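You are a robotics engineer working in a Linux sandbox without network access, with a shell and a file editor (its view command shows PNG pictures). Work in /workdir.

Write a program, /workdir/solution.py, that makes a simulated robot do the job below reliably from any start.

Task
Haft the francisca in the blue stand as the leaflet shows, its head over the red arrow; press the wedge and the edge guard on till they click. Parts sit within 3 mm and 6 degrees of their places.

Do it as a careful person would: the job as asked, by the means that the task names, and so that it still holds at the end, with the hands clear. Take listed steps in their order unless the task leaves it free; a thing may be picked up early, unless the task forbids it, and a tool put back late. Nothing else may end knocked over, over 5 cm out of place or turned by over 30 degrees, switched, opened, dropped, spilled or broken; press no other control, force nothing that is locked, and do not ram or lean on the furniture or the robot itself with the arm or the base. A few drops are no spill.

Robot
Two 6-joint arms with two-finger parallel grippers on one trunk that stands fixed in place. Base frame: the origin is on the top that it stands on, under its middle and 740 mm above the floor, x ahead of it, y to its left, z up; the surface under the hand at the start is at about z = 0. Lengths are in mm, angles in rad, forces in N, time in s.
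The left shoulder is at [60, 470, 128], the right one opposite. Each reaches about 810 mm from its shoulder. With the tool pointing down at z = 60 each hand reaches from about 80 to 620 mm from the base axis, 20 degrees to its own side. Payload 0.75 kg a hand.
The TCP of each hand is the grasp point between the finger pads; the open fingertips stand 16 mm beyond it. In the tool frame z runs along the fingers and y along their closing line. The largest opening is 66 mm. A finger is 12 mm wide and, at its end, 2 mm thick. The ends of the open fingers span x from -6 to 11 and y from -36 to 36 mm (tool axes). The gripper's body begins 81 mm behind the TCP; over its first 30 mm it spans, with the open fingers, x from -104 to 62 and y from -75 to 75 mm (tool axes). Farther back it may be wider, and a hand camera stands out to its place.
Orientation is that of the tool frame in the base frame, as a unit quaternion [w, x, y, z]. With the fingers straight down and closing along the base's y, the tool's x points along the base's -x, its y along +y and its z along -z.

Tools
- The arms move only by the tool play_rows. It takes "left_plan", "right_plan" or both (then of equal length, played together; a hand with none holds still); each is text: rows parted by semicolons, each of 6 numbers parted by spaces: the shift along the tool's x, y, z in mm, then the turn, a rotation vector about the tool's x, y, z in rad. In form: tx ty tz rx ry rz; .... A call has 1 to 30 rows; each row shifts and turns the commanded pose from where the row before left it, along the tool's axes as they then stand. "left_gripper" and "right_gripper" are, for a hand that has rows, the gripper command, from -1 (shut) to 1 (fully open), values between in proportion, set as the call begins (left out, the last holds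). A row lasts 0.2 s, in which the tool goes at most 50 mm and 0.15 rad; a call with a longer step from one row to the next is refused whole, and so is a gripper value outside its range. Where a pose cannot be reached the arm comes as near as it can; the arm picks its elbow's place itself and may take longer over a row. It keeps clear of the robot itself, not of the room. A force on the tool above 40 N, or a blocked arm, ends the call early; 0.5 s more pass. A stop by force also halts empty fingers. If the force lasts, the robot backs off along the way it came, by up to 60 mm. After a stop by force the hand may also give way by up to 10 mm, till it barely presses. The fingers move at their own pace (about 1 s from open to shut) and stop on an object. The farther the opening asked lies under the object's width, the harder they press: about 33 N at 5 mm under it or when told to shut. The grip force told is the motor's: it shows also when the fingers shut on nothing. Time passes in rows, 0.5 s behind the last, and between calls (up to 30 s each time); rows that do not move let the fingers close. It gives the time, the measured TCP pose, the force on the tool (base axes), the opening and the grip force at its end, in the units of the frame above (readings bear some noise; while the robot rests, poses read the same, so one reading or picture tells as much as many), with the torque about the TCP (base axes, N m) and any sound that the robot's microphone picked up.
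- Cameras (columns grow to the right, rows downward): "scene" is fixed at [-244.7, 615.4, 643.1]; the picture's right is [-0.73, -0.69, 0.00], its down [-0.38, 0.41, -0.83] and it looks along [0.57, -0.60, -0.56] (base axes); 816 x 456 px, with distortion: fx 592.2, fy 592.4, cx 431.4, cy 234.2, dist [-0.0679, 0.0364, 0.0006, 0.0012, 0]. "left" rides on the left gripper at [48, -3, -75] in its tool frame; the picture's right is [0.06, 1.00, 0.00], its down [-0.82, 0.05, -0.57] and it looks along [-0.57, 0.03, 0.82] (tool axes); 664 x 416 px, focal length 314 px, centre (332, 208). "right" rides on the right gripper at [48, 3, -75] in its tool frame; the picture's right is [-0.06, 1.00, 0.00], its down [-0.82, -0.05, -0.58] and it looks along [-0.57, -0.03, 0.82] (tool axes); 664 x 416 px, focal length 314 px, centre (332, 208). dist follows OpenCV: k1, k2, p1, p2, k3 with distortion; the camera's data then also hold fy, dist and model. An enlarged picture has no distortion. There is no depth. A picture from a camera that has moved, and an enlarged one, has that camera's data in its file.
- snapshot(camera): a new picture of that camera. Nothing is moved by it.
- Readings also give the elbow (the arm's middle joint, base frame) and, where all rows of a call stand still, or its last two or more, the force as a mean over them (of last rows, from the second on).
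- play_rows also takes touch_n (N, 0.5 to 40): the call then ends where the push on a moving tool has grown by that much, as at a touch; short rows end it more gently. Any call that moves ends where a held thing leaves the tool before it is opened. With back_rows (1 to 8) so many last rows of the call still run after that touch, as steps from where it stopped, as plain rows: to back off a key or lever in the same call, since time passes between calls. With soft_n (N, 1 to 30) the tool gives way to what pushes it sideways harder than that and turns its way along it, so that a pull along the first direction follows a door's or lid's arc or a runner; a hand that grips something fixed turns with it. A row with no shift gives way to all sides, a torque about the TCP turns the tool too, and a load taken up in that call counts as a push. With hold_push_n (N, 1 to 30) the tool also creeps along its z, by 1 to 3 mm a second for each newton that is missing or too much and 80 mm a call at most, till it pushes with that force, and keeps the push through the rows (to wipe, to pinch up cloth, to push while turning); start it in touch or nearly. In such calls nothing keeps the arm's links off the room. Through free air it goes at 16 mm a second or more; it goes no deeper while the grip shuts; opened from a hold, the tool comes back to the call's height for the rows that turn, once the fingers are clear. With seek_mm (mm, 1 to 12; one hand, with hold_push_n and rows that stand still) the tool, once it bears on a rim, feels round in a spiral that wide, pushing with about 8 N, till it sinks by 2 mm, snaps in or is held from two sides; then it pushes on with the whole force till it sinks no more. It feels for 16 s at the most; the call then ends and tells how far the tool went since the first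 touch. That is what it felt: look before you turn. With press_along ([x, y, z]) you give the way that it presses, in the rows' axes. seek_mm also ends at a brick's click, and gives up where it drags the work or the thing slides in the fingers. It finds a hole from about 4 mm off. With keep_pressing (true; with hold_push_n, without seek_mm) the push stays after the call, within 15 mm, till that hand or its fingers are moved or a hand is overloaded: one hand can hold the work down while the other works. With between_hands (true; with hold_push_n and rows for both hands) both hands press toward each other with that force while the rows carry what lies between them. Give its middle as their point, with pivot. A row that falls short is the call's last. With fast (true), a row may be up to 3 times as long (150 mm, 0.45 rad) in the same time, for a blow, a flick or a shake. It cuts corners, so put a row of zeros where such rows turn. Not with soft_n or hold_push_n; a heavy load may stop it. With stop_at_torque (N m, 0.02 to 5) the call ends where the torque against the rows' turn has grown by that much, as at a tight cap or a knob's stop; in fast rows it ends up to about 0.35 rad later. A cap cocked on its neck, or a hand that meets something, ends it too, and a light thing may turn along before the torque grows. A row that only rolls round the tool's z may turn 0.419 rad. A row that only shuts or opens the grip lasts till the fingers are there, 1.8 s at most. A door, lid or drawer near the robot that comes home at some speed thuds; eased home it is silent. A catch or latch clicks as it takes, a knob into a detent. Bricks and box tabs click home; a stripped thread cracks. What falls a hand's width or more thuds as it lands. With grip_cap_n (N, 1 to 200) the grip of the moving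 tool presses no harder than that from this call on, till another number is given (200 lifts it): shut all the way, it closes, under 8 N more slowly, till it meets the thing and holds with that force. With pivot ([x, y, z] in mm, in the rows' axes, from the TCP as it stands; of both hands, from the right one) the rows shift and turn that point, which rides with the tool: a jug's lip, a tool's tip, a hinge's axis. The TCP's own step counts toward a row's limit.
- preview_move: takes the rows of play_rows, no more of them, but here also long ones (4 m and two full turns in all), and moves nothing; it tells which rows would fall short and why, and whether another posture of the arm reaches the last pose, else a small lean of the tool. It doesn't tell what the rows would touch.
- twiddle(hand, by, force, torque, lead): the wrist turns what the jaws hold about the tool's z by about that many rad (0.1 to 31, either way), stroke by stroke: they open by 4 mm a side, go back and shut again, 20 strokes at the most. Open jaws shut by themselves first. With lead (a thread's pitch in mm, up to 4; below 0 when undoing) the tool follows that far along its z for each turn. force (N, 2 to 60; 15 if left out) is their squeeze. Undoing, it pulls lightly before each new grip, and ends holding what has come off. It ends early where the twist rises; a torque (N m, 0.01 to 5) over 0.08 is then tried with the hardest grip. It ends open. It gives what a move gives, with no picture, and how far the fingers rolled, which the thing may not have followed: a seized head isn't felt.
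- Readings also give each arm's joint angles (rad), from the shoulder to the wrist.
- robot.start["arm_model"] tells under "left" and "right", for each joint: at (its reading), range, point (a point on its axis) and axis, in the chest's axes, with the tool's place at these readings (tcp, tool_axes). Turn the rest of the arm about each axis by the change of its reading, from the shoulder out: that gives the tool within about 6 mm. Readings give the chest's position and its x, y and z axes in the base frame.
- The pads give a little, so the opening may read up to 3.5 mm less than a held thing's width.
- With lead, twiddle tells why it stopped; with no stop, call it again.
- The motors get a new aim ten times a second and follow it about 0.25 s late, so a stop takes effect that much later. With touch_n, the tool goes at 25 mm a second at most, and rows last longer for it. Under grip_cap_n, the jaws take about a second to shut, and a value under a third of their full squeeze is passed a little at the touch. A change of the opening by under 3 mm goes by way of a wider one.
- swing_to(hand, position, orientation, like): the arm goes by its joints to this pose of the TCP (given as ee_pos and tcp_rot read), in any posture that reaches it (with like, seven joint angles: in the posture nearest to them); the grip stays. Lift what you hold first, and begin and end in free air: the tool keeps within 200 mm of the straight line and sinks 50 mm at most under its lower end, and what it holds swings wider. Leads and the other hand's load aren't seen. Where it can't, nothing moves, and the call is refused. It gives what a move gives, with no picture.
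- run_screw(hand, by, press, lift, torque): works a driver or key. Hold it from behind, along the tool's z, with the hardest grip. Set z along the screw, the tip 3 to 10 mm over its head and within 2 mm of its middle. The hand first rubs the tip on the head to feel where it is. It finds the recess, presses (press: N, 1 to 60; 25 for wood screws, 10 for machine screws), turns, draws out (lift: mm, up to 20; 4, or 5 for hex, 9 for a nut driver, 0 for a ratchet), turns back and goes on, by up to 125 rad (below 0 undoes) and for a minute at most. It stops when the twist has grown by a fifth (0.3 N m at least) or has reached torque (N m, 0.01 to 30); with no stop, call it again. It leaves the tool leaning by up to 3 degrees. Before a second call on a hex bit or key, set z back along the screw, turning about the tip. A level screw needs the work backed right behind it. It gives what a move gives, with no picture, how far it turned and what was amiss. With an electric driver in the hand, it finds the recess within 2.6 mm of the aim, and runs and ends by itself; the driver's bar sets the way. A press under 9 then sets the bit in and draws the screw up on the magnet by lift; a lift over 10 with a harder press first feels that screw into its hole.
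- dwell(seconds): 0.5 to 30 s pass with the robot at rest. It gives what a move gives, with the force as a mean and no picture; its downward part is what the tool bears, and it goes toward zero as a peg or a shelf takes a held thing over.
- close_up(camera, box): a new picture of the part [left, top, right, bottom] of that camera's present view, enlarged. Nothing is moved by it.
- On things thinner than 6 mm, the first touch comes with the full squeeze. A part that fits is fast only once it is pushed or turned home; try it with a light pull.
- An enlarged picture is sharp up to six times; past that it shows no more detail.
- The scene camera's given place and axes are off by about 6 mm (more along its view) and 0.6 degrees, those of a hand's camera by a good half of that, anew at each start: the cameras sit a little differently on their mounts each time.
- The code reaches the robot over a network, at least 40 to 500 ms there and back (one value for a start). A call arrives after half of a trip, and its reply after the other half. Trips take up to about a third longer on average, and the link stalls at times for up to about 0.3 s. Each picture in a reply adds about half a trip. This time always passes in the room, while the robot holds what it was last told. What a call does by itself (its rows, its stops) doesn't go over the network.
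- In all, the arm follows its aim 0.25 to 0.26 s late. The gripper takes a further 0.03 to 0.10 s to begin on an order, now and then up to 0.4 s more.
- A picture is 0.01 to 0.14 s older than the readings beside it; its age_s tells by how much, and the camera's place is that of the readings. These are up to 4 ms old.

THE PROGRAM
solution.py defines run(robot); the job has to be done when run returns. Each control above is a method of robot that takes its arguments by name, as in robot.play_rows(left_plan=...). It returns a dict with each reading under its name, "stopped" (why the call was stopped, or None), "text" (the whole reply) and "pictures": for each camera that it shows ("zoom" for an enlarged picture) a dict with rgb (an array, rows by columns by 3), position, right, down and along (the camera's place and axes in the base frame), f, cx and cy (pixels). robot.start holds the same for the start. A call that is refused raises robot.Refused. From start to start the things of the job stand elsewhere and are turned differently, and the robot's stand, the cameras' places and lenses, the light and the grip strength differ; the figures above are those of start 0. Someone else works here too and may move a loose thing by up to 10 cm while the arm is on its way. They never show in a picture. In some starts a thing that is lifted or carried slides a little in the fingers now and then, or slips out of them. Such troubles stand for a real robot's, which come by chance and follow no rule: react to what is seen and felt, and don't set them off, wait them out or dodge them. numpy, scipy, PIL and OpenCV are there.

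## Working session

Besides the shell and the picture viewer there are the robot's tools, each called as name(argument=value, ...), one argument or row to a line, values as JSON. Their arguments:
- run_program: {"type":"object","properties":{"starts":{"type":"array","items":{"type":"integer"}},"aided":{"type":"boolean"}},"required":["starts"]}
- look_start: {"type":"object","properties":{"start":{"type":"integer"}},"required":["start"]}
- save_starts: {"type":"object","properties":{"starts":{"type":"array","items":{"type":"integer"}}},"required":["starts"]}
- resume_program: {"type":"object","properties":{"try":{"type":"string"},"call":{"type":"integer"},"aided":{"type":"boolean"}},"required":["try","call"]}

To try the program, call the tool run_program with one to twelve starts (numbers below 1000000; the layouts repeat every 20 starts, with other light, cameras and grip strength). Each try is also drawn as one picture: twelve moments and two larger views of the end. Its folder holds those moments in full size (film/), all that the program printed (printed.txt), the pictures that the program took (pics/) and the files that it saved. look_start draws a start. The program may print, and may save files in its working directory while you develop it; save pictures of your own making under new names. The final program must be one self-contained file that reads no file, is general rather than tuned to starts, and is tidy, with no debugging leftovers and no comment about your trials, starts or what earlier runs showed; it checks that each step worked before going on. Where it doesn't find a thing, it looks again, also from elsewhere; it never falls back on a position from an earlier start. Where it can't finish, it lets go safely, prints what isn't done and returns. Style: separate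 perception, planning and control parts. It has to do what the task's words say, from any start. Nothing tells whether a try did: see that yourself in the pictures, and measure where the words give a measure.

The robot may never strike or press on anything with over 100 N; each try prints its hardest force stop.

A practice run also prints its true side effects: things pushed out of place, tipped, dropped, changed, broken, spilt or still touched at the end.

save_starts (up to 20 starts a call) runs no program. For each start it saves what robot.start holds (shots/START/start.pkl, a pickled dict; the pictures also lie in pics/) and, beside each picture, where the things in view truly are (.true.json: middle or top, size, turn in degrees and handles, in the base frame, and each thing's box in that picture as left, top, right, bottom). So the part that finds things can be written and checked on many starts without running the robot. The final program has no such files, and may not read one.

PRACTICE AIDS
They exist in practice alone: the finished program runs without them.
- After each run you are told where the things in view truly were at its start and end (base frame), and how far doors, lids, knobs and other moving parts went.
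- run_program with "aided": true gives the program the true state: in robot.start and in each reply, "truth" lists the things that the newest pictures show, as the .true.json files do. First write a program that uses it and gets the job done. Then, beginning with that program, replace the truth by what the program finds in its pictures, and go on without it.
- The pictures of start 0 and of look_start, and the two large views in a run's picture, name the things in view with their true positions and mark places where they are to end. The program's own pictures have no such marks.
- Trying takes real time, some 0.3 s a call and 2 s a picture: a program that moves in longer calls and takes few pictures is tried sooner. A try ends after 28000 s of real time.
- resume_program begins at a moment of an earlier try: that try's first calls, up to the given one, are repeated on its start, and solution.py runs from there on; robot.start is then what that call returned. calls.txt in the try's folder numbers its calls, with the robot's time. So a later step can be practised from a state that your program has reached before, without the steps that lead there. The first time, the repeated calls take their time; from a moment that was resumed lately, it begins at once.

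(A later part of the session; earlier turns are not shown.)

View /workdir/pics/a.png

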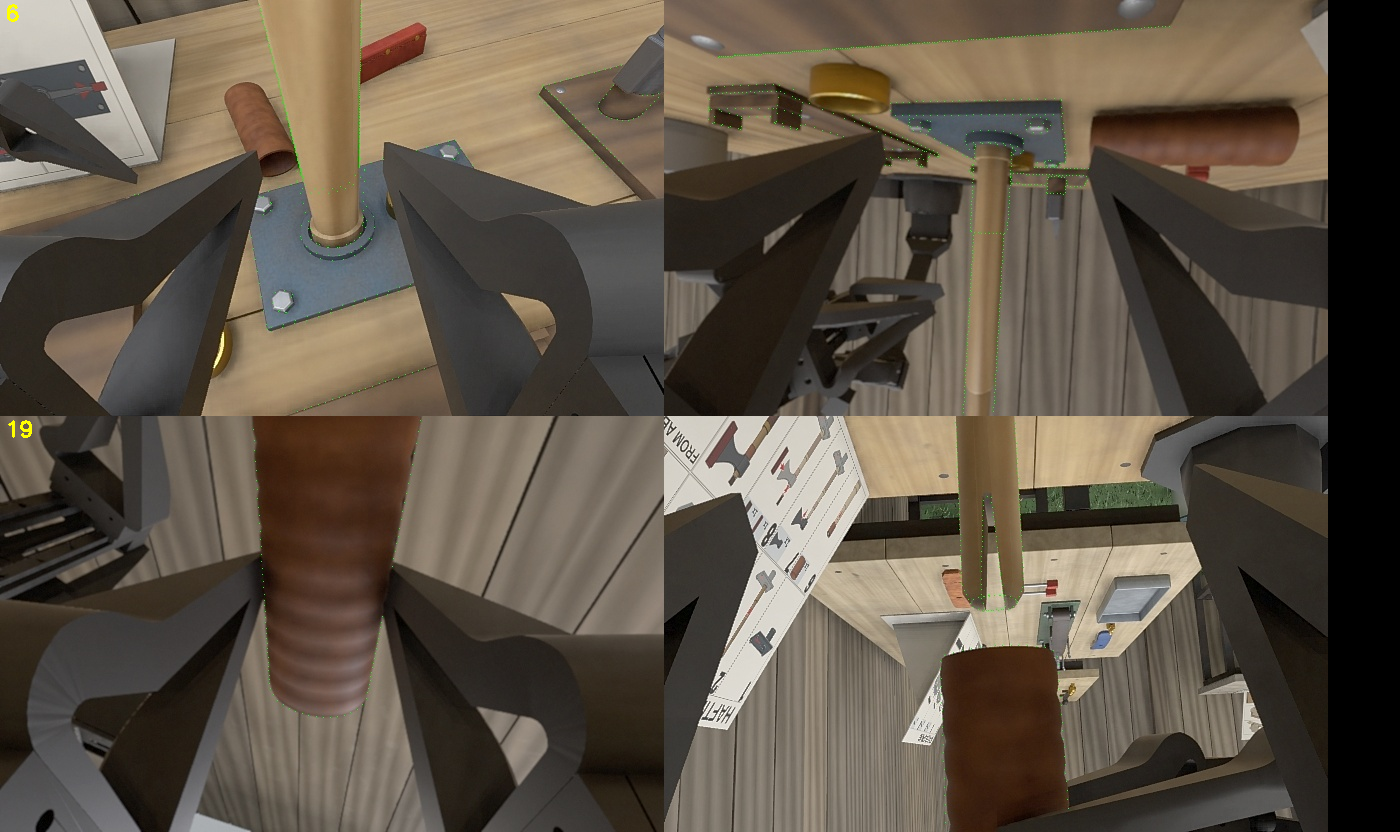

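```bash
cd /workdir/dev; wc -l src/*.py; cat src/a_geom.py src/b_mesh.py src/c_models.py
```

```text
   171 src/a_geom.py
    73 src/b_mesh.py
   173 src/c_models.py
   305 src/d_fit.py
   133 src/d_paint.py
   243 src/e_world.py
    78 src/f_eyes.py
   292 src/f_find.py
   132 src/g_plan.py
   306 src/h_grasp.py
    66 src/i_search.py
   148 src/k_control.py
   103 src/l_survey.py
   340 src/m_handle.py
    81 src/n_job.py
  2644 total
"""Hafts the francisca: haft, ring, grip, ring, collar, head, then wedge and edge guard.

Parts of this file: geometry and kinematics, models of the things, perception, planning,
control, and the job itself. Lengths are in mm, poses are 4x4 matrices in the base frame.
"""
import collections
import contextlib
import copy
import functools
import itertools
import operator
import re

import cv2
import numpy as np
from scipy.spatial.transform import Rotation

# ======================================================================================
# Geometry and kinematics
# ======================================================================================

X, Y, Z = np.eye(3)
DEG = np.pi / 180
first = operator.itemgetter(0)


def unit(v):
    v = np.asarray(v, float)
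    return v / max(np.linalg.norm(v), 1e-12)


def cross(a, b):
    a, b = np.asarray(a, float), np.asarray(b, float)
    return np.stack([a[..., 1] * b[..., 2] - a[..., 2] * b[..., 1],
                     a[..., 2] * b[..., 0] - a[..., 0] * b[..., 2],
                     a[..., 0] * b[..., 1] - a[..., 1] * b[..., 0]], -1)


def exp_rot(w):
    return cv2.Rodrigues(np.array(w, float))[0]


def log_rot(rot):
    return Rotation.from_matrix(rot).as_rotvec()


def axis_rot(k, a):
    i, j = (k + 1) % 3, (k + 2) % 3
    rot = np.zeros(np.shape(a) + (3, 3))
    rot[..., k, k] = 1
    rot[..., i, i] = rot[..., j, j] = np.cos(a)
    rot[..., j, i], rot[..., i, j] = np.sin(a), -np.sin(a)
    return rot


rot_x, rot_y, rot_z = (functools.partial(axis_rot, k) for k in range(3))


def angle_between(a, b):
    return float(np.arccos(np.clip(unit(a) @ unit(b), -1, 1)))


def turn_onto(a, b):
    """The smallest rotation that takes direction a to direction b."""
    return exp_rot(unit(cross(a, b)) * angle_between(a, b))


def pose(p=(0, 0, 0), rot=np.eye(3)):
    t = np.zeros(np.broadcast_shapes(np.shape(p)[:-1], np.shape(rot)[:-2]) + (4, 4))
    t[..., :3, :3], t[..., :3, 3], t[..., 3, 3] = rot, p, 1
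    return t


def inv(t):
    return np.linalg.inv(t)


def apply(t, points):
    points = np.asarray(points, float)
    if t.ndim == 2:
        return points @ t[:3, :3].T + t[:3, 3]
    return points @ np.swapaxes(t[..., :3, :3], -1, -2) + t[..., None, :3, 3]


def shifted(t, d):
    return pose(t[..., :3, 3] + d, t[..., :3, :3])


def turned(t, w, about):
    """The pose t turned by the rotation vector w about a point."""
    rot = exp_rot(w)
    return pose(about + rot @ (t[:3, 3] - about), rot @ t[:3, :3])


def step(t, d):
    """The pose t moved by a shift and a rotation vector in its own axes."""
    return t @ pose(d[:3], exp_rot(d[3:]))


def gap(a, b):
    """The step that leads from pose a to pose b."""
    d = inv(a) @ b
    return np.r_[d[:3, 3], log_rot(d[:3, :3])]


def distance(a, b):
    d = gap(a, b)
    return np.linalg.norm(d[:3]), np.linalg.norm(d[3:])


def spread(x0, x1, y0, y1, z, nx, ny):
    """A level grid of points."""
    return np.array([(x, y, z) for x in np.linspace(x0, x1, nx) for y in np.linspace(y0, y1, ny)], float)


def tool_rot(heading, pitch, roll=0.0):
    """Tool axes for fingers that point along a heading, pitched below the level."""
    return rot_z(heading) @ rot_y(np.pi / 2 + pitch) @ rot_z(roll)


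HANDS = ("left", "right")
OTHER = {"left": "right", "right": "left"}
SIDE = {"left": -1.0, "right": 1.0}
SHOULDER = {"left": np.array([60.0, 470.0, 128.0]), "right": np.array([60.0, -470.0, 128.0])}
UPPER_ARM, FOREARM, HAND_LENGTH = np.array([60.0, 0.0, 300.0]), 300.0, 199.7
JOINT_LOW = np.array([-1.0, -1.0, 0.55, -2.75, 0.28, -2.85])
JOINT_HIGH = np.array([2.2, 1.15, 2.9, 2.75, 2.08, 2.85])


def arm_frames(hand, q):
    """Frames of the upper arm, the forearm and the tool for six joint angles."""
    s, q = SIDE[hand], np.moveaxis(q, -1, 0)
    upper = rot_z(s * q[0]) @ rot_y(q[1])
    elbow = SHOULDER[hand] + upper @ UPPER_ARM
    fore = upper @ rot_y(q[2])
    tool = fore @ rot_z(s * q[3]) @ rot_y(q[4]) @ rot_z(s * q[5])
    tcp = elbow + fore[..., 2] * FOREARM + tool[..., 2] * HAND_LENGTH
    return pose(SHOULDER[hand], upper), pose(elbow, fore), pose(tcp, tool)


def forward(hand, q):
    return arm_frames(hand, q)[2]


def jacobian(hand, q):
    """Shift and turn of the tool, in the base's axes, for each joint's turn."""
    s = SIDE[hand]
    upper, fore, tool = arm_frames(hand, q)
    wrist = fore[:3, 3] + fore[:3, 2] * FOREARM
    axes = np.array([s * Z, upper[:3, 1], upper[:3, 1], s * fore[:3, 2],
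                     (fore[:3, :3] @ rot_z(s * q[3]))[:, 1], s * tool[:3, 2]])
    points = np.array([upper[:3, 3], upper[:3, 3], fore[:3, 3], wrist, wrist, wrist])
    return np.vstack([cross(axes, tool[:3, 3] - points).T, axes.T])


def inverse(hand, t):
    """Joint angles for tool poses, with the wrist bent its usual way; stretched where out of reach."""
    s = SIDE[hand]
    w = t[..., :3, 3] - t[..., :3, 2] * HAND_LENGTH - SHOULDER[hand]
    heading, out = np.arctan2(w[..., 1], w[..., 0]), np.hypot(w[..., 0], w[..., 1])
    a, lean = np.linalg.norm(UPPER_ARM), np.arctan2(UPPER_ARM[0], UPPER_ARM[2])
    bend = np.arccos(np.clip(((w * w).sum(-1) - a * a - FOREARM ** 2) / (2 * a * FOREARM), -1, 1))
    lift = np.arctan2(out, w[..., 2]) - np.arctan2(FOREARM * np.sin(bend), a + FOREARM * np.cos(bend)) - lean
    m = np.swapaxes(rot_z(heading) @ rot_y(lift + bend + lean), -1, -2) @ t[..., :3, :3]
    return np.stack([s * heading, lift, bend + lean, s * np.arctan2(m[..., 1, 2], m[..., 0, 2]),
                     np.arccos(np.clip(m[..., 2, 2], -1, 1)), s * np.arctan2(m[..., 2, 1], -m[..., 2, 0])], -1)


def joint_room(q):
    """How far the joints are from the ends of their useful ranges (rad; below 0 outside)."""
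    return np.minimum(q - JOINT_LOW, JOINT_HIGH - q).min(-1)


# ======================================================================================
# Models of the things
# ======================================================================================

class Mesh:
    """Closed shells of triangles, good to within slack, with the edges that can show and specks spread over them."""

    def __init__(self, *shells, slack=0.15):
        points, faces, paints, self.slack = [], [], [], slack
        for v, f, paint in shells:
            faces.append(f + sum(len(p) for p in points))
            points.append(v)
            paints.append(np.full(len(f), paint))
        self.v, self.f, self.paint = np.vstack(points), np.vstack(faces), np.concatenate(paints)
        a, b, c = (self.v[self.f[:, i]] for i in range(3))
        normal = cross(b - a, c - a)
        self.normal = normal / np.maximum(np.linalg.norm(normal, axis=1, keepdims=True), 1e-12)
        self.offset = (self.normal * a).sum(1)
        ends = np.sort(self.f[:, [0, 1, 1, 2, 2, 0]].reshape(-1, 2), axis=1)
        order = np.lexsort((ends[:, 1], ends[:, 0]))
        edges, sides = ends[order[::2]], (order // 3).reshape(-1, 2)
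        fold = (self.normal[sides[:, 0]] * self.normal[sides[:, 1]]).sum(1)
        bent = fold < 0.99995
        self.edges, self.sides, self.sharp = edges[bent], sides[bent], fold[bent] < 0.83
        self.outward = self.normal[self.sides].sum(1) / np.maximum(1 + fold[bent, None], 0.5)
        self.low, self.high = self.v.min(0), self.v.max(0)
        self.middle = (self.low + self.high) / 2
        self.radius = np.linalg.norm(self.v - self.middle, axis=1).max()
        random, areas = np.random.default_rng(0), np.linalg.norm(normal, axis=1)
        self.speck_faces = random.choice(len(areas), 900, p=areas / areas.sum())
        self.specks = (random.dirichlet(np.ones(3), 900)[..., None] * self.v[self.f[self.speck_faces]]).sum(1)


def loft(loops, paint, closed=False, place=None):
    """A shell through equally long loops of points: capped at both ends, or closed on itself."""
    n, m = len(loops[0]), len(loops)
    v = np.vstack(loops).astype(float)
    i, j = np.arange(n), (np.arange(n) + 1) % n
    faces = []
    for k in range(m if closed else m - 1):
        a, b = k * n, (k + 1) % m * n
        faces += [np.c_[a + i, a + j, b + j], np.c_[a + i, b + j, b + i]]
    if not closed:
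        k, top = np.arange(1, n - 1), (m - 1) * n
        faces += [np.c_[0 * k, k + 1, k], np.c_[0 * k + top, top + k, top + k + 1]]
    f = np.vstack(faces)
    if (cross(v[f[:, 0]], v[f[:, 1]]) * v[f[:, 2]]).sum() < 0:
        f = f[:, ::-1]
    return (v if place is None else apply(place, v)), f, paint


def oval(a, b, z, n=32):
    t = np.arange(n) * 2 * np.pi / n
    return np.c_[a * np.cos(t), b * np.sin(t), np.full(n, float(z))]


def prism(outline, z0, z1, paint, place=None):
    outline = np.array(outline, float)
    return loft([np.c_[outline, np.full(len(outline), float(z))] for z in (z0, z1)], paint, place=place)


def box(x0, x1, y0, y1, z0, z1, paint, place=None):
    return prism([(x0, y0), (x1, y0), (x1, y1), (x0, y1)], z0, z1, paint, place)


def turned_shell(profile, paint, closed=False, place=None, n=32):
    """A shell of oval sections, each given as its two half-axes and its height."""
    return loft([oval(a, b, z, n) for a, b, z in profile], paint, closed, place)


WOOD, WALNUT, BLUE, PAPER, STEEL, BLACK, BRASS, RUST, RED = range(9)


# The fixtures' frame has its origin on the table under the socket; the arrow points along -y.
# The parts' frames have z along the haft and x along the oval's long axis, toward the edge.

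HAFT_SHOULDER, HAFT_TIP = 235.5, 312.0
ARROW_SHELL = prism([(0, -101.1), (17, -76.4), (5.9, -76.4), (5.9, -43), (-5.9, -43), (-5.9, -76.4), (-17, -76.4)],
                    8, 8.1, RED)
ARROW = Mesh(ARROW_SHELL)


def stand_mesh():
    bolts = [turned_shell([(7.2, 7.2, 8), (7.2, 7.2, 12.8)], STEEL, place=pose((x, y, 0)), n=6)
             for x in (-37, 37) for y in (-102, 47)]
    socket = turned_shell([(21.3, 25.8, 8), (21.3, 25.8, 15.8), (15.7, 20.3, 15.8), (14.7, 19.2, 8.1)], BLUE, True)
    return Mesh(box(-50, 50, -115, 60, 0, 8, BLUE), socket, ARROW_SHELL, *bolts)


def cradle_mesh():
    blocks = [box(x0, x1, y - 7.5, y + 7.5, z0, z1, WALNUT) for y in (-80, 85)
              for x0, x1, z0, z1 in ((-144, -96, 4, 13), (-144, -139.6, 13, 20.5), (-100.4, -96, 13, 20.5))]
    return Mesh(box(-144, -96, -114.5, 92, 0, 4, WALNUT), *blocks)


def haft_mesh():
    profile = [(16, 11.4, 0), (18, 13.4, 3.2), (18, 13.4, 68), (15, 10.9, 68), (15, 10.9, 235.5),
               (12.5, 8.5, 235.5), (12.5, 8.5, 306.8), (10.3, 6.3, 312)]
    slot = [slab(-a, a, -b, b, z) for a, b, z in ((12.4, 1.0, 286), (11.9, 2.5, 306.8), (9.1, 2.9, 312))]
    return Mesh(turned_shell(profile, WOOD, n=40), loft(slot, WOOD))


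def head_mesh():
    sections = []
    for x, low, high in ((17, 2.9, 34.5), (36, 11.4, 36.3), (55, 15.3, 43.5), (75, 14.3, 55.4),
                         (96, 6.8, 69.8), (116.5, -2.2, 80.2)):
        xs = np.array([116.5, 120.1, 121.4, 120.1, 116.5]) if x > 100 else np.full(5, x)
        zs, half = np.linspace(low, high, 5), 7.9 - 0.062 * (xs - 17)
        sections.append(np.vstack([np.c_[xs, -half, zs], np.c_[xs, half, zs][::-1]]))
    eye = turned_shell([(19.7, 13.7, 0), (19.7, 13.7, 37.6), (14, 9.8, 37.6), (14, 9.8, 0)], STEEL, True)
    return Mesh(eye, box(-23, -17, -7.9, 7.9, 1.8, 36, STEEL), loft(sections, STEEL))


def tube_mesh(a, b, inner_a, inner_b, length, paint, slack=0.2):
    profile = [(a, b, -length / 2), (a, b, length / 2), (inner_a, inner_b, length / 2), (inner_a, inner_b, -length / 2)]
    return Mesh(turned_shell(profile, paint, True, n=36), slack=slack)


def slab(x0, x1, y0, y1, z):
    return np.array([(x0, y0, z), (x1, y0, z), (x1, y1, z), (x0, y1, z)], float)


def guard_mesh():
    channel = [(44.6, 4.1, 7), (44.6, 4.1, -13.4), (49.2, 7.35, -13.4), (49.2, 7.35, 7), (48, 7.35, 7.3)]
    spine = [(45.8 + 2.2 * np.cos(a), 5.15 + 2.2 * np.cos(a), 11.3 + 2.2 * np.sin(a)) for a in np.arange(5) * np.pi / 8]
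    return Mesh(loft([slab(-a, a, -b, b, z) for a, b, z in channel + spine], RED))


def finger_mesh(side, sections):
    return Mesh(loft([slab(x0, x1, side * y0, side * y1, z) for x0, x1, y0, y1, z in sections], BLACK))


FIXTURES = {
    "stand": stand_mesh(),
    "left board": Mesh(box(-70, 80, 140, 340, 0, 10, WALNUT),
                       turned_shell([(8, 11.5, 10), (8, 11.5, 24)], WALNUT, place=pose((45, 290.5, 0)), n=16)),
    "right board": Mesh(box(-90, 80, -405, -215, 0, 10, WALNUT), box(-62, -38, -275, -235, 10, 23.6, WALNUT),
                        turned_shell([(13.8, 18, 10), (13.8, 18, 34.3), (8.5, 12.5, 34.3), (8.5, 12.5, 70)], WALNUT,
                                     place=pose((35, -255, 0)), n=24)),
    "cradle": cradle_mesh(),
}
MESHES = {
    "haft": haft_mesh(),
    "ring": tube_mesh(18.7, 14.7, 16.2, 12.2, 14, BRASS),
    "grip": tube_mesh(18.85, 14.95, 16.3, 12.4, 90, RUST, 0.4),
    "collar": tube_mesh(16.7, 12.6, 13.6, 9.4, 28, RUST),
    "head": head_mesh(),
    "wedge": Mesh(loft([slab(-10, 10, -0.8, 0.8, 0), slab(-10, 10, -3.5, 3.5, 43)], WALNUT)),
    "guard": guard_mesh(),
}
FINGER_TIPS = [finger_mesh(s, [(-1, 8.8, 0, 1.3, 16), (-16, 19.3, 3.4, 21.7, -34)]) for s in (1, -1)]
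FINGER_ROOTS = [finger_mesh(s, [(-16, 20, 2.5, 21, -30), (-22, 29, 2.5, 24, -41), (-26, 32, 2.5, 26, -49),
                                (-26, 30, 2.5, 26, -57), (-20, 23, 2.5, 26, -62), (-20, 23, 2.5, 26, -81)])
                for s in (1, -1)]


class Solid:
    """A box, with its four edges along z rounded, that stands for a thing in tests of clearance."""

    def __init__(self, x0, x1, y0, y1, z0, z1, rounding=0.0, place=pose()):
        self.t = place @ pose(((x0 + x1) / 2, (y0 + y1) / 2, (z0 + z1) / 2))
        self.half, self.rounding = np.abs([x1 - x0, y1 - y0, z1 - z0]) / 2, rounding

    def moved(self, t):
        other = copy.copy(self)
        other.t = t @ self.t
        return other

    def distance(self, points):
        d = np.abs((points - self.t[:3, 3]) @ self.t[:3, :3]) - self.half
        flat = d[:, :2] + self.rounding
        side = np.hypot(*np.maximum(flat, 0).T) + np.minimum(flat.max(1), 0) - self.rounding
        return np.hypot(np.maximum(side, 0), np.maximum(d[:, 2], 0)) + np.minimum(np.maximum(side, d[:, 2]), 0)

    def surface(self, spacing):
        """Points spread over the solid's faces."""
        grid = np.array(list(itertools.product(*(np.linspace(-h, h, int(2 * h / spacing) + 2) for h in self.half))))
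        grid = grid[np.isclose(np.abs(grid), self.half).any(1)]
        core = np.clip(grid[:, :2], self.rounding - self.half[:2], self.half[:2] - self.rounding)
        out = np.linalg.norm(grid[:, :2] - core, axis=1, keepdims=True)
        grid[:, :2] = core + (grid[:, :2] - core) * np.minimum(self.rounding / np.maximum(out, 1e-9), 1)
        return apply(self.t, grid)

    def shell(self):
        a, b, h = self.half
        if self.rounding:
            return turned_shell([(a, b, -h), (a, b, h)], BLACK, place=self.t, n=12)
        return box(-a, a, -b, b, -h, h, BLACK, self.t)


def rod(a, b, z0, z1, place=pose()):
    return Solid(-a, a, -b, b, z0, z1, min(a, b), place)


SOLIDS = {
    "haft": [rod(18, 13.4, 0, 68), rod(15, 10.9, 68, 235.5), rod(12.5, 8.5, 235.5, 312)],
    "ring": [rod(18.7, 14.7, -7, 7)],
    "grip": [rod(18.5, 14.6, -45, 45)],
    "collar": [rod(16.5, 12.4, -14, 14)],
    "head": [Solid(-23, 19.7, -13.7, 13.7, 0, 37.6, 12), Solid(17, 56, -7, 7, 8, 42), Solid(55, 90, -5, 5, 11, 62),
             Solid(88, 121, -3, 3, -2, 80)],
    "wedge": [Solid(-10, 10, -3.2, 3.2, 0, 43)],
    "guard": [Solid(-49, 49, -7.4, 7.4, -13.7, 13.7)],
}
TUBES, CLICKING = ("ring", "grip", "collar"), ("wedge", "guard")
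OVALS = ("haft", *TUBES)
HALF_TURNS = [pose(), pose(rot=rot_z(np.pi)), pose(rot=rot_x(np.pi)), pose(rot=rot_y(np.pi))]
SYMMETRIES = {"haft": HALF_TURNS[:2], "ring": HALF_TURNS, "grip": HALF_TURNS, "collar": HALF_TURNS,
              "head": HALF_TURNS[:1], "wedge": HALF_TURNS[:2], "guard": HALF_TURNS[:2]}
FIXTURE_SOLIDS = [
    Solid(-50, 50, -115, 60, -20, 8), rod(21.3, 25.8, 0, 15.8),
    *(rod(7, 7, 0, 12.8, pose((x, y, 0))) for x in (-37, 37) for y in (-102, 47)),
    Solid(-70, 80, 140, 340, -20, 10), rod(8, 11.5, 0, 24, pose((45, 290.5, 0))),
    Solid(-90, 80, -405, -215, -20, 10), Solid(-62, -38, -275, -235, 0, 23.6),
    rod(13.8, 18, 0, 34.3, pose((35, -255, 0))), rod(8.5, 12.5, 0, 70, pose((35, -255, 0))),
    Solid(-144, -96, -114.5, 92, -20, 4), Solid(-144, -96, -87.5, -72.5, 0, 20.5), Solid(-144, -96, 77.5, 92.5, 0, 20.5),
]
PLACES = {"haft": pose((-120, 130, 25), rot_x(np.pi / 2) @ rot_z(0.21)),
          "head": pose((35, -255, 34.5), rot_z(-np.pi / 2)), "wedge": pose((-50, -255, 10), rot_z(-np.pi / 2))}

PANEL = pose((0, -96.4, 6.1), rot_x(-0.522))
LEAFLET = Mesh(box(-211, 211, 0, 1, 0, 293.5, PAPER, PANEL))
LEAFLET_SOLIDS = [Solid(-211, 211, 0, 40, -7, 294, place=PANEL), Solid(-211, 211, -60, 97, 0, 60),
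                  Solid(-211, 211, 20, 97, 0, 200)]

TABLE = Solid(-900, 1500, -1500, 1500, -400, 0)
WALLS = [Solid(690, 1500, -1500, 1500, 0, 1500), Solid(-900, 1500, -1500, -622, 0, 1500),
         Solid(-900, 1500, 622, 1500, 0, 1500)]
TRUNK = [rod(50, 50, 0, 44), Solid(-36, 36, -36, 36, 44, 100, 15), rod(24, 24, 0, 700, pose((-3, 0, 103), rot_y(-19 * DEG)))]
ARM_BASES = [solid.moved(pose(SHOULDER[hand] * [1, 1, 0])) for hand in HANDS
             for solid in (rod(116, 116, 0, 14), rod(72, 72, 0, 80), Solid(-205, 0, -60, 60, 0, 58))]
ARM_KEEP_OUTS = [rod(118, 118, 0, 95, pose(SHOULDER[hand] * [1, 1, 0])) for hand in HANDS]

UPPER_ARM_SOLIDS = [Solid(-32, 32, -50, 50, -45, 70), Solid(-18, 18, -19, 19, 70, 250), Solid(-22, 75, -38, 38, 250, 322)]
FOREARM_SOLIDS = [Solid(-22, 22, -38, 38, -20, 70), Solid(-20, 20, -24, 24, 70, 230), Solid(-30, 30, -36, 36, 230, 320)]
GRIPPER_SOLIDS = [Solid(-28, 30, -75, 75, -108, -81), Solid(-32, 32, -32, 32, -200, -108),
                  Solid(-104, -55, -26, 26, -147, -100, 8), Solid(-55, -30, -15, 15, -150, -115),
                  Solid(30, 64, -13, 13, -93, -69)]
LINK_SOLIDS = (UPPER_ARM_SOLIDS, FOREARM_SOLIDS, GRIPPER_SOLIDS)
LINK_MESHES = [Mesh(*(solid.shell() for solid in solids)) for solids in LINK_SOLIDS]
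TRUNK_MESH = Mesh(*(solid.shell() for solid in TRUNK + ARM_BASES))
TRUNK_FOOT = Mesh(turned_shell([(50, 50, 0), (50, 50, 43)], STEEL))
OPEN, SHUT = 66.0, 2.0
PAD = np.array([3.5, 0.0, 8.0])
```

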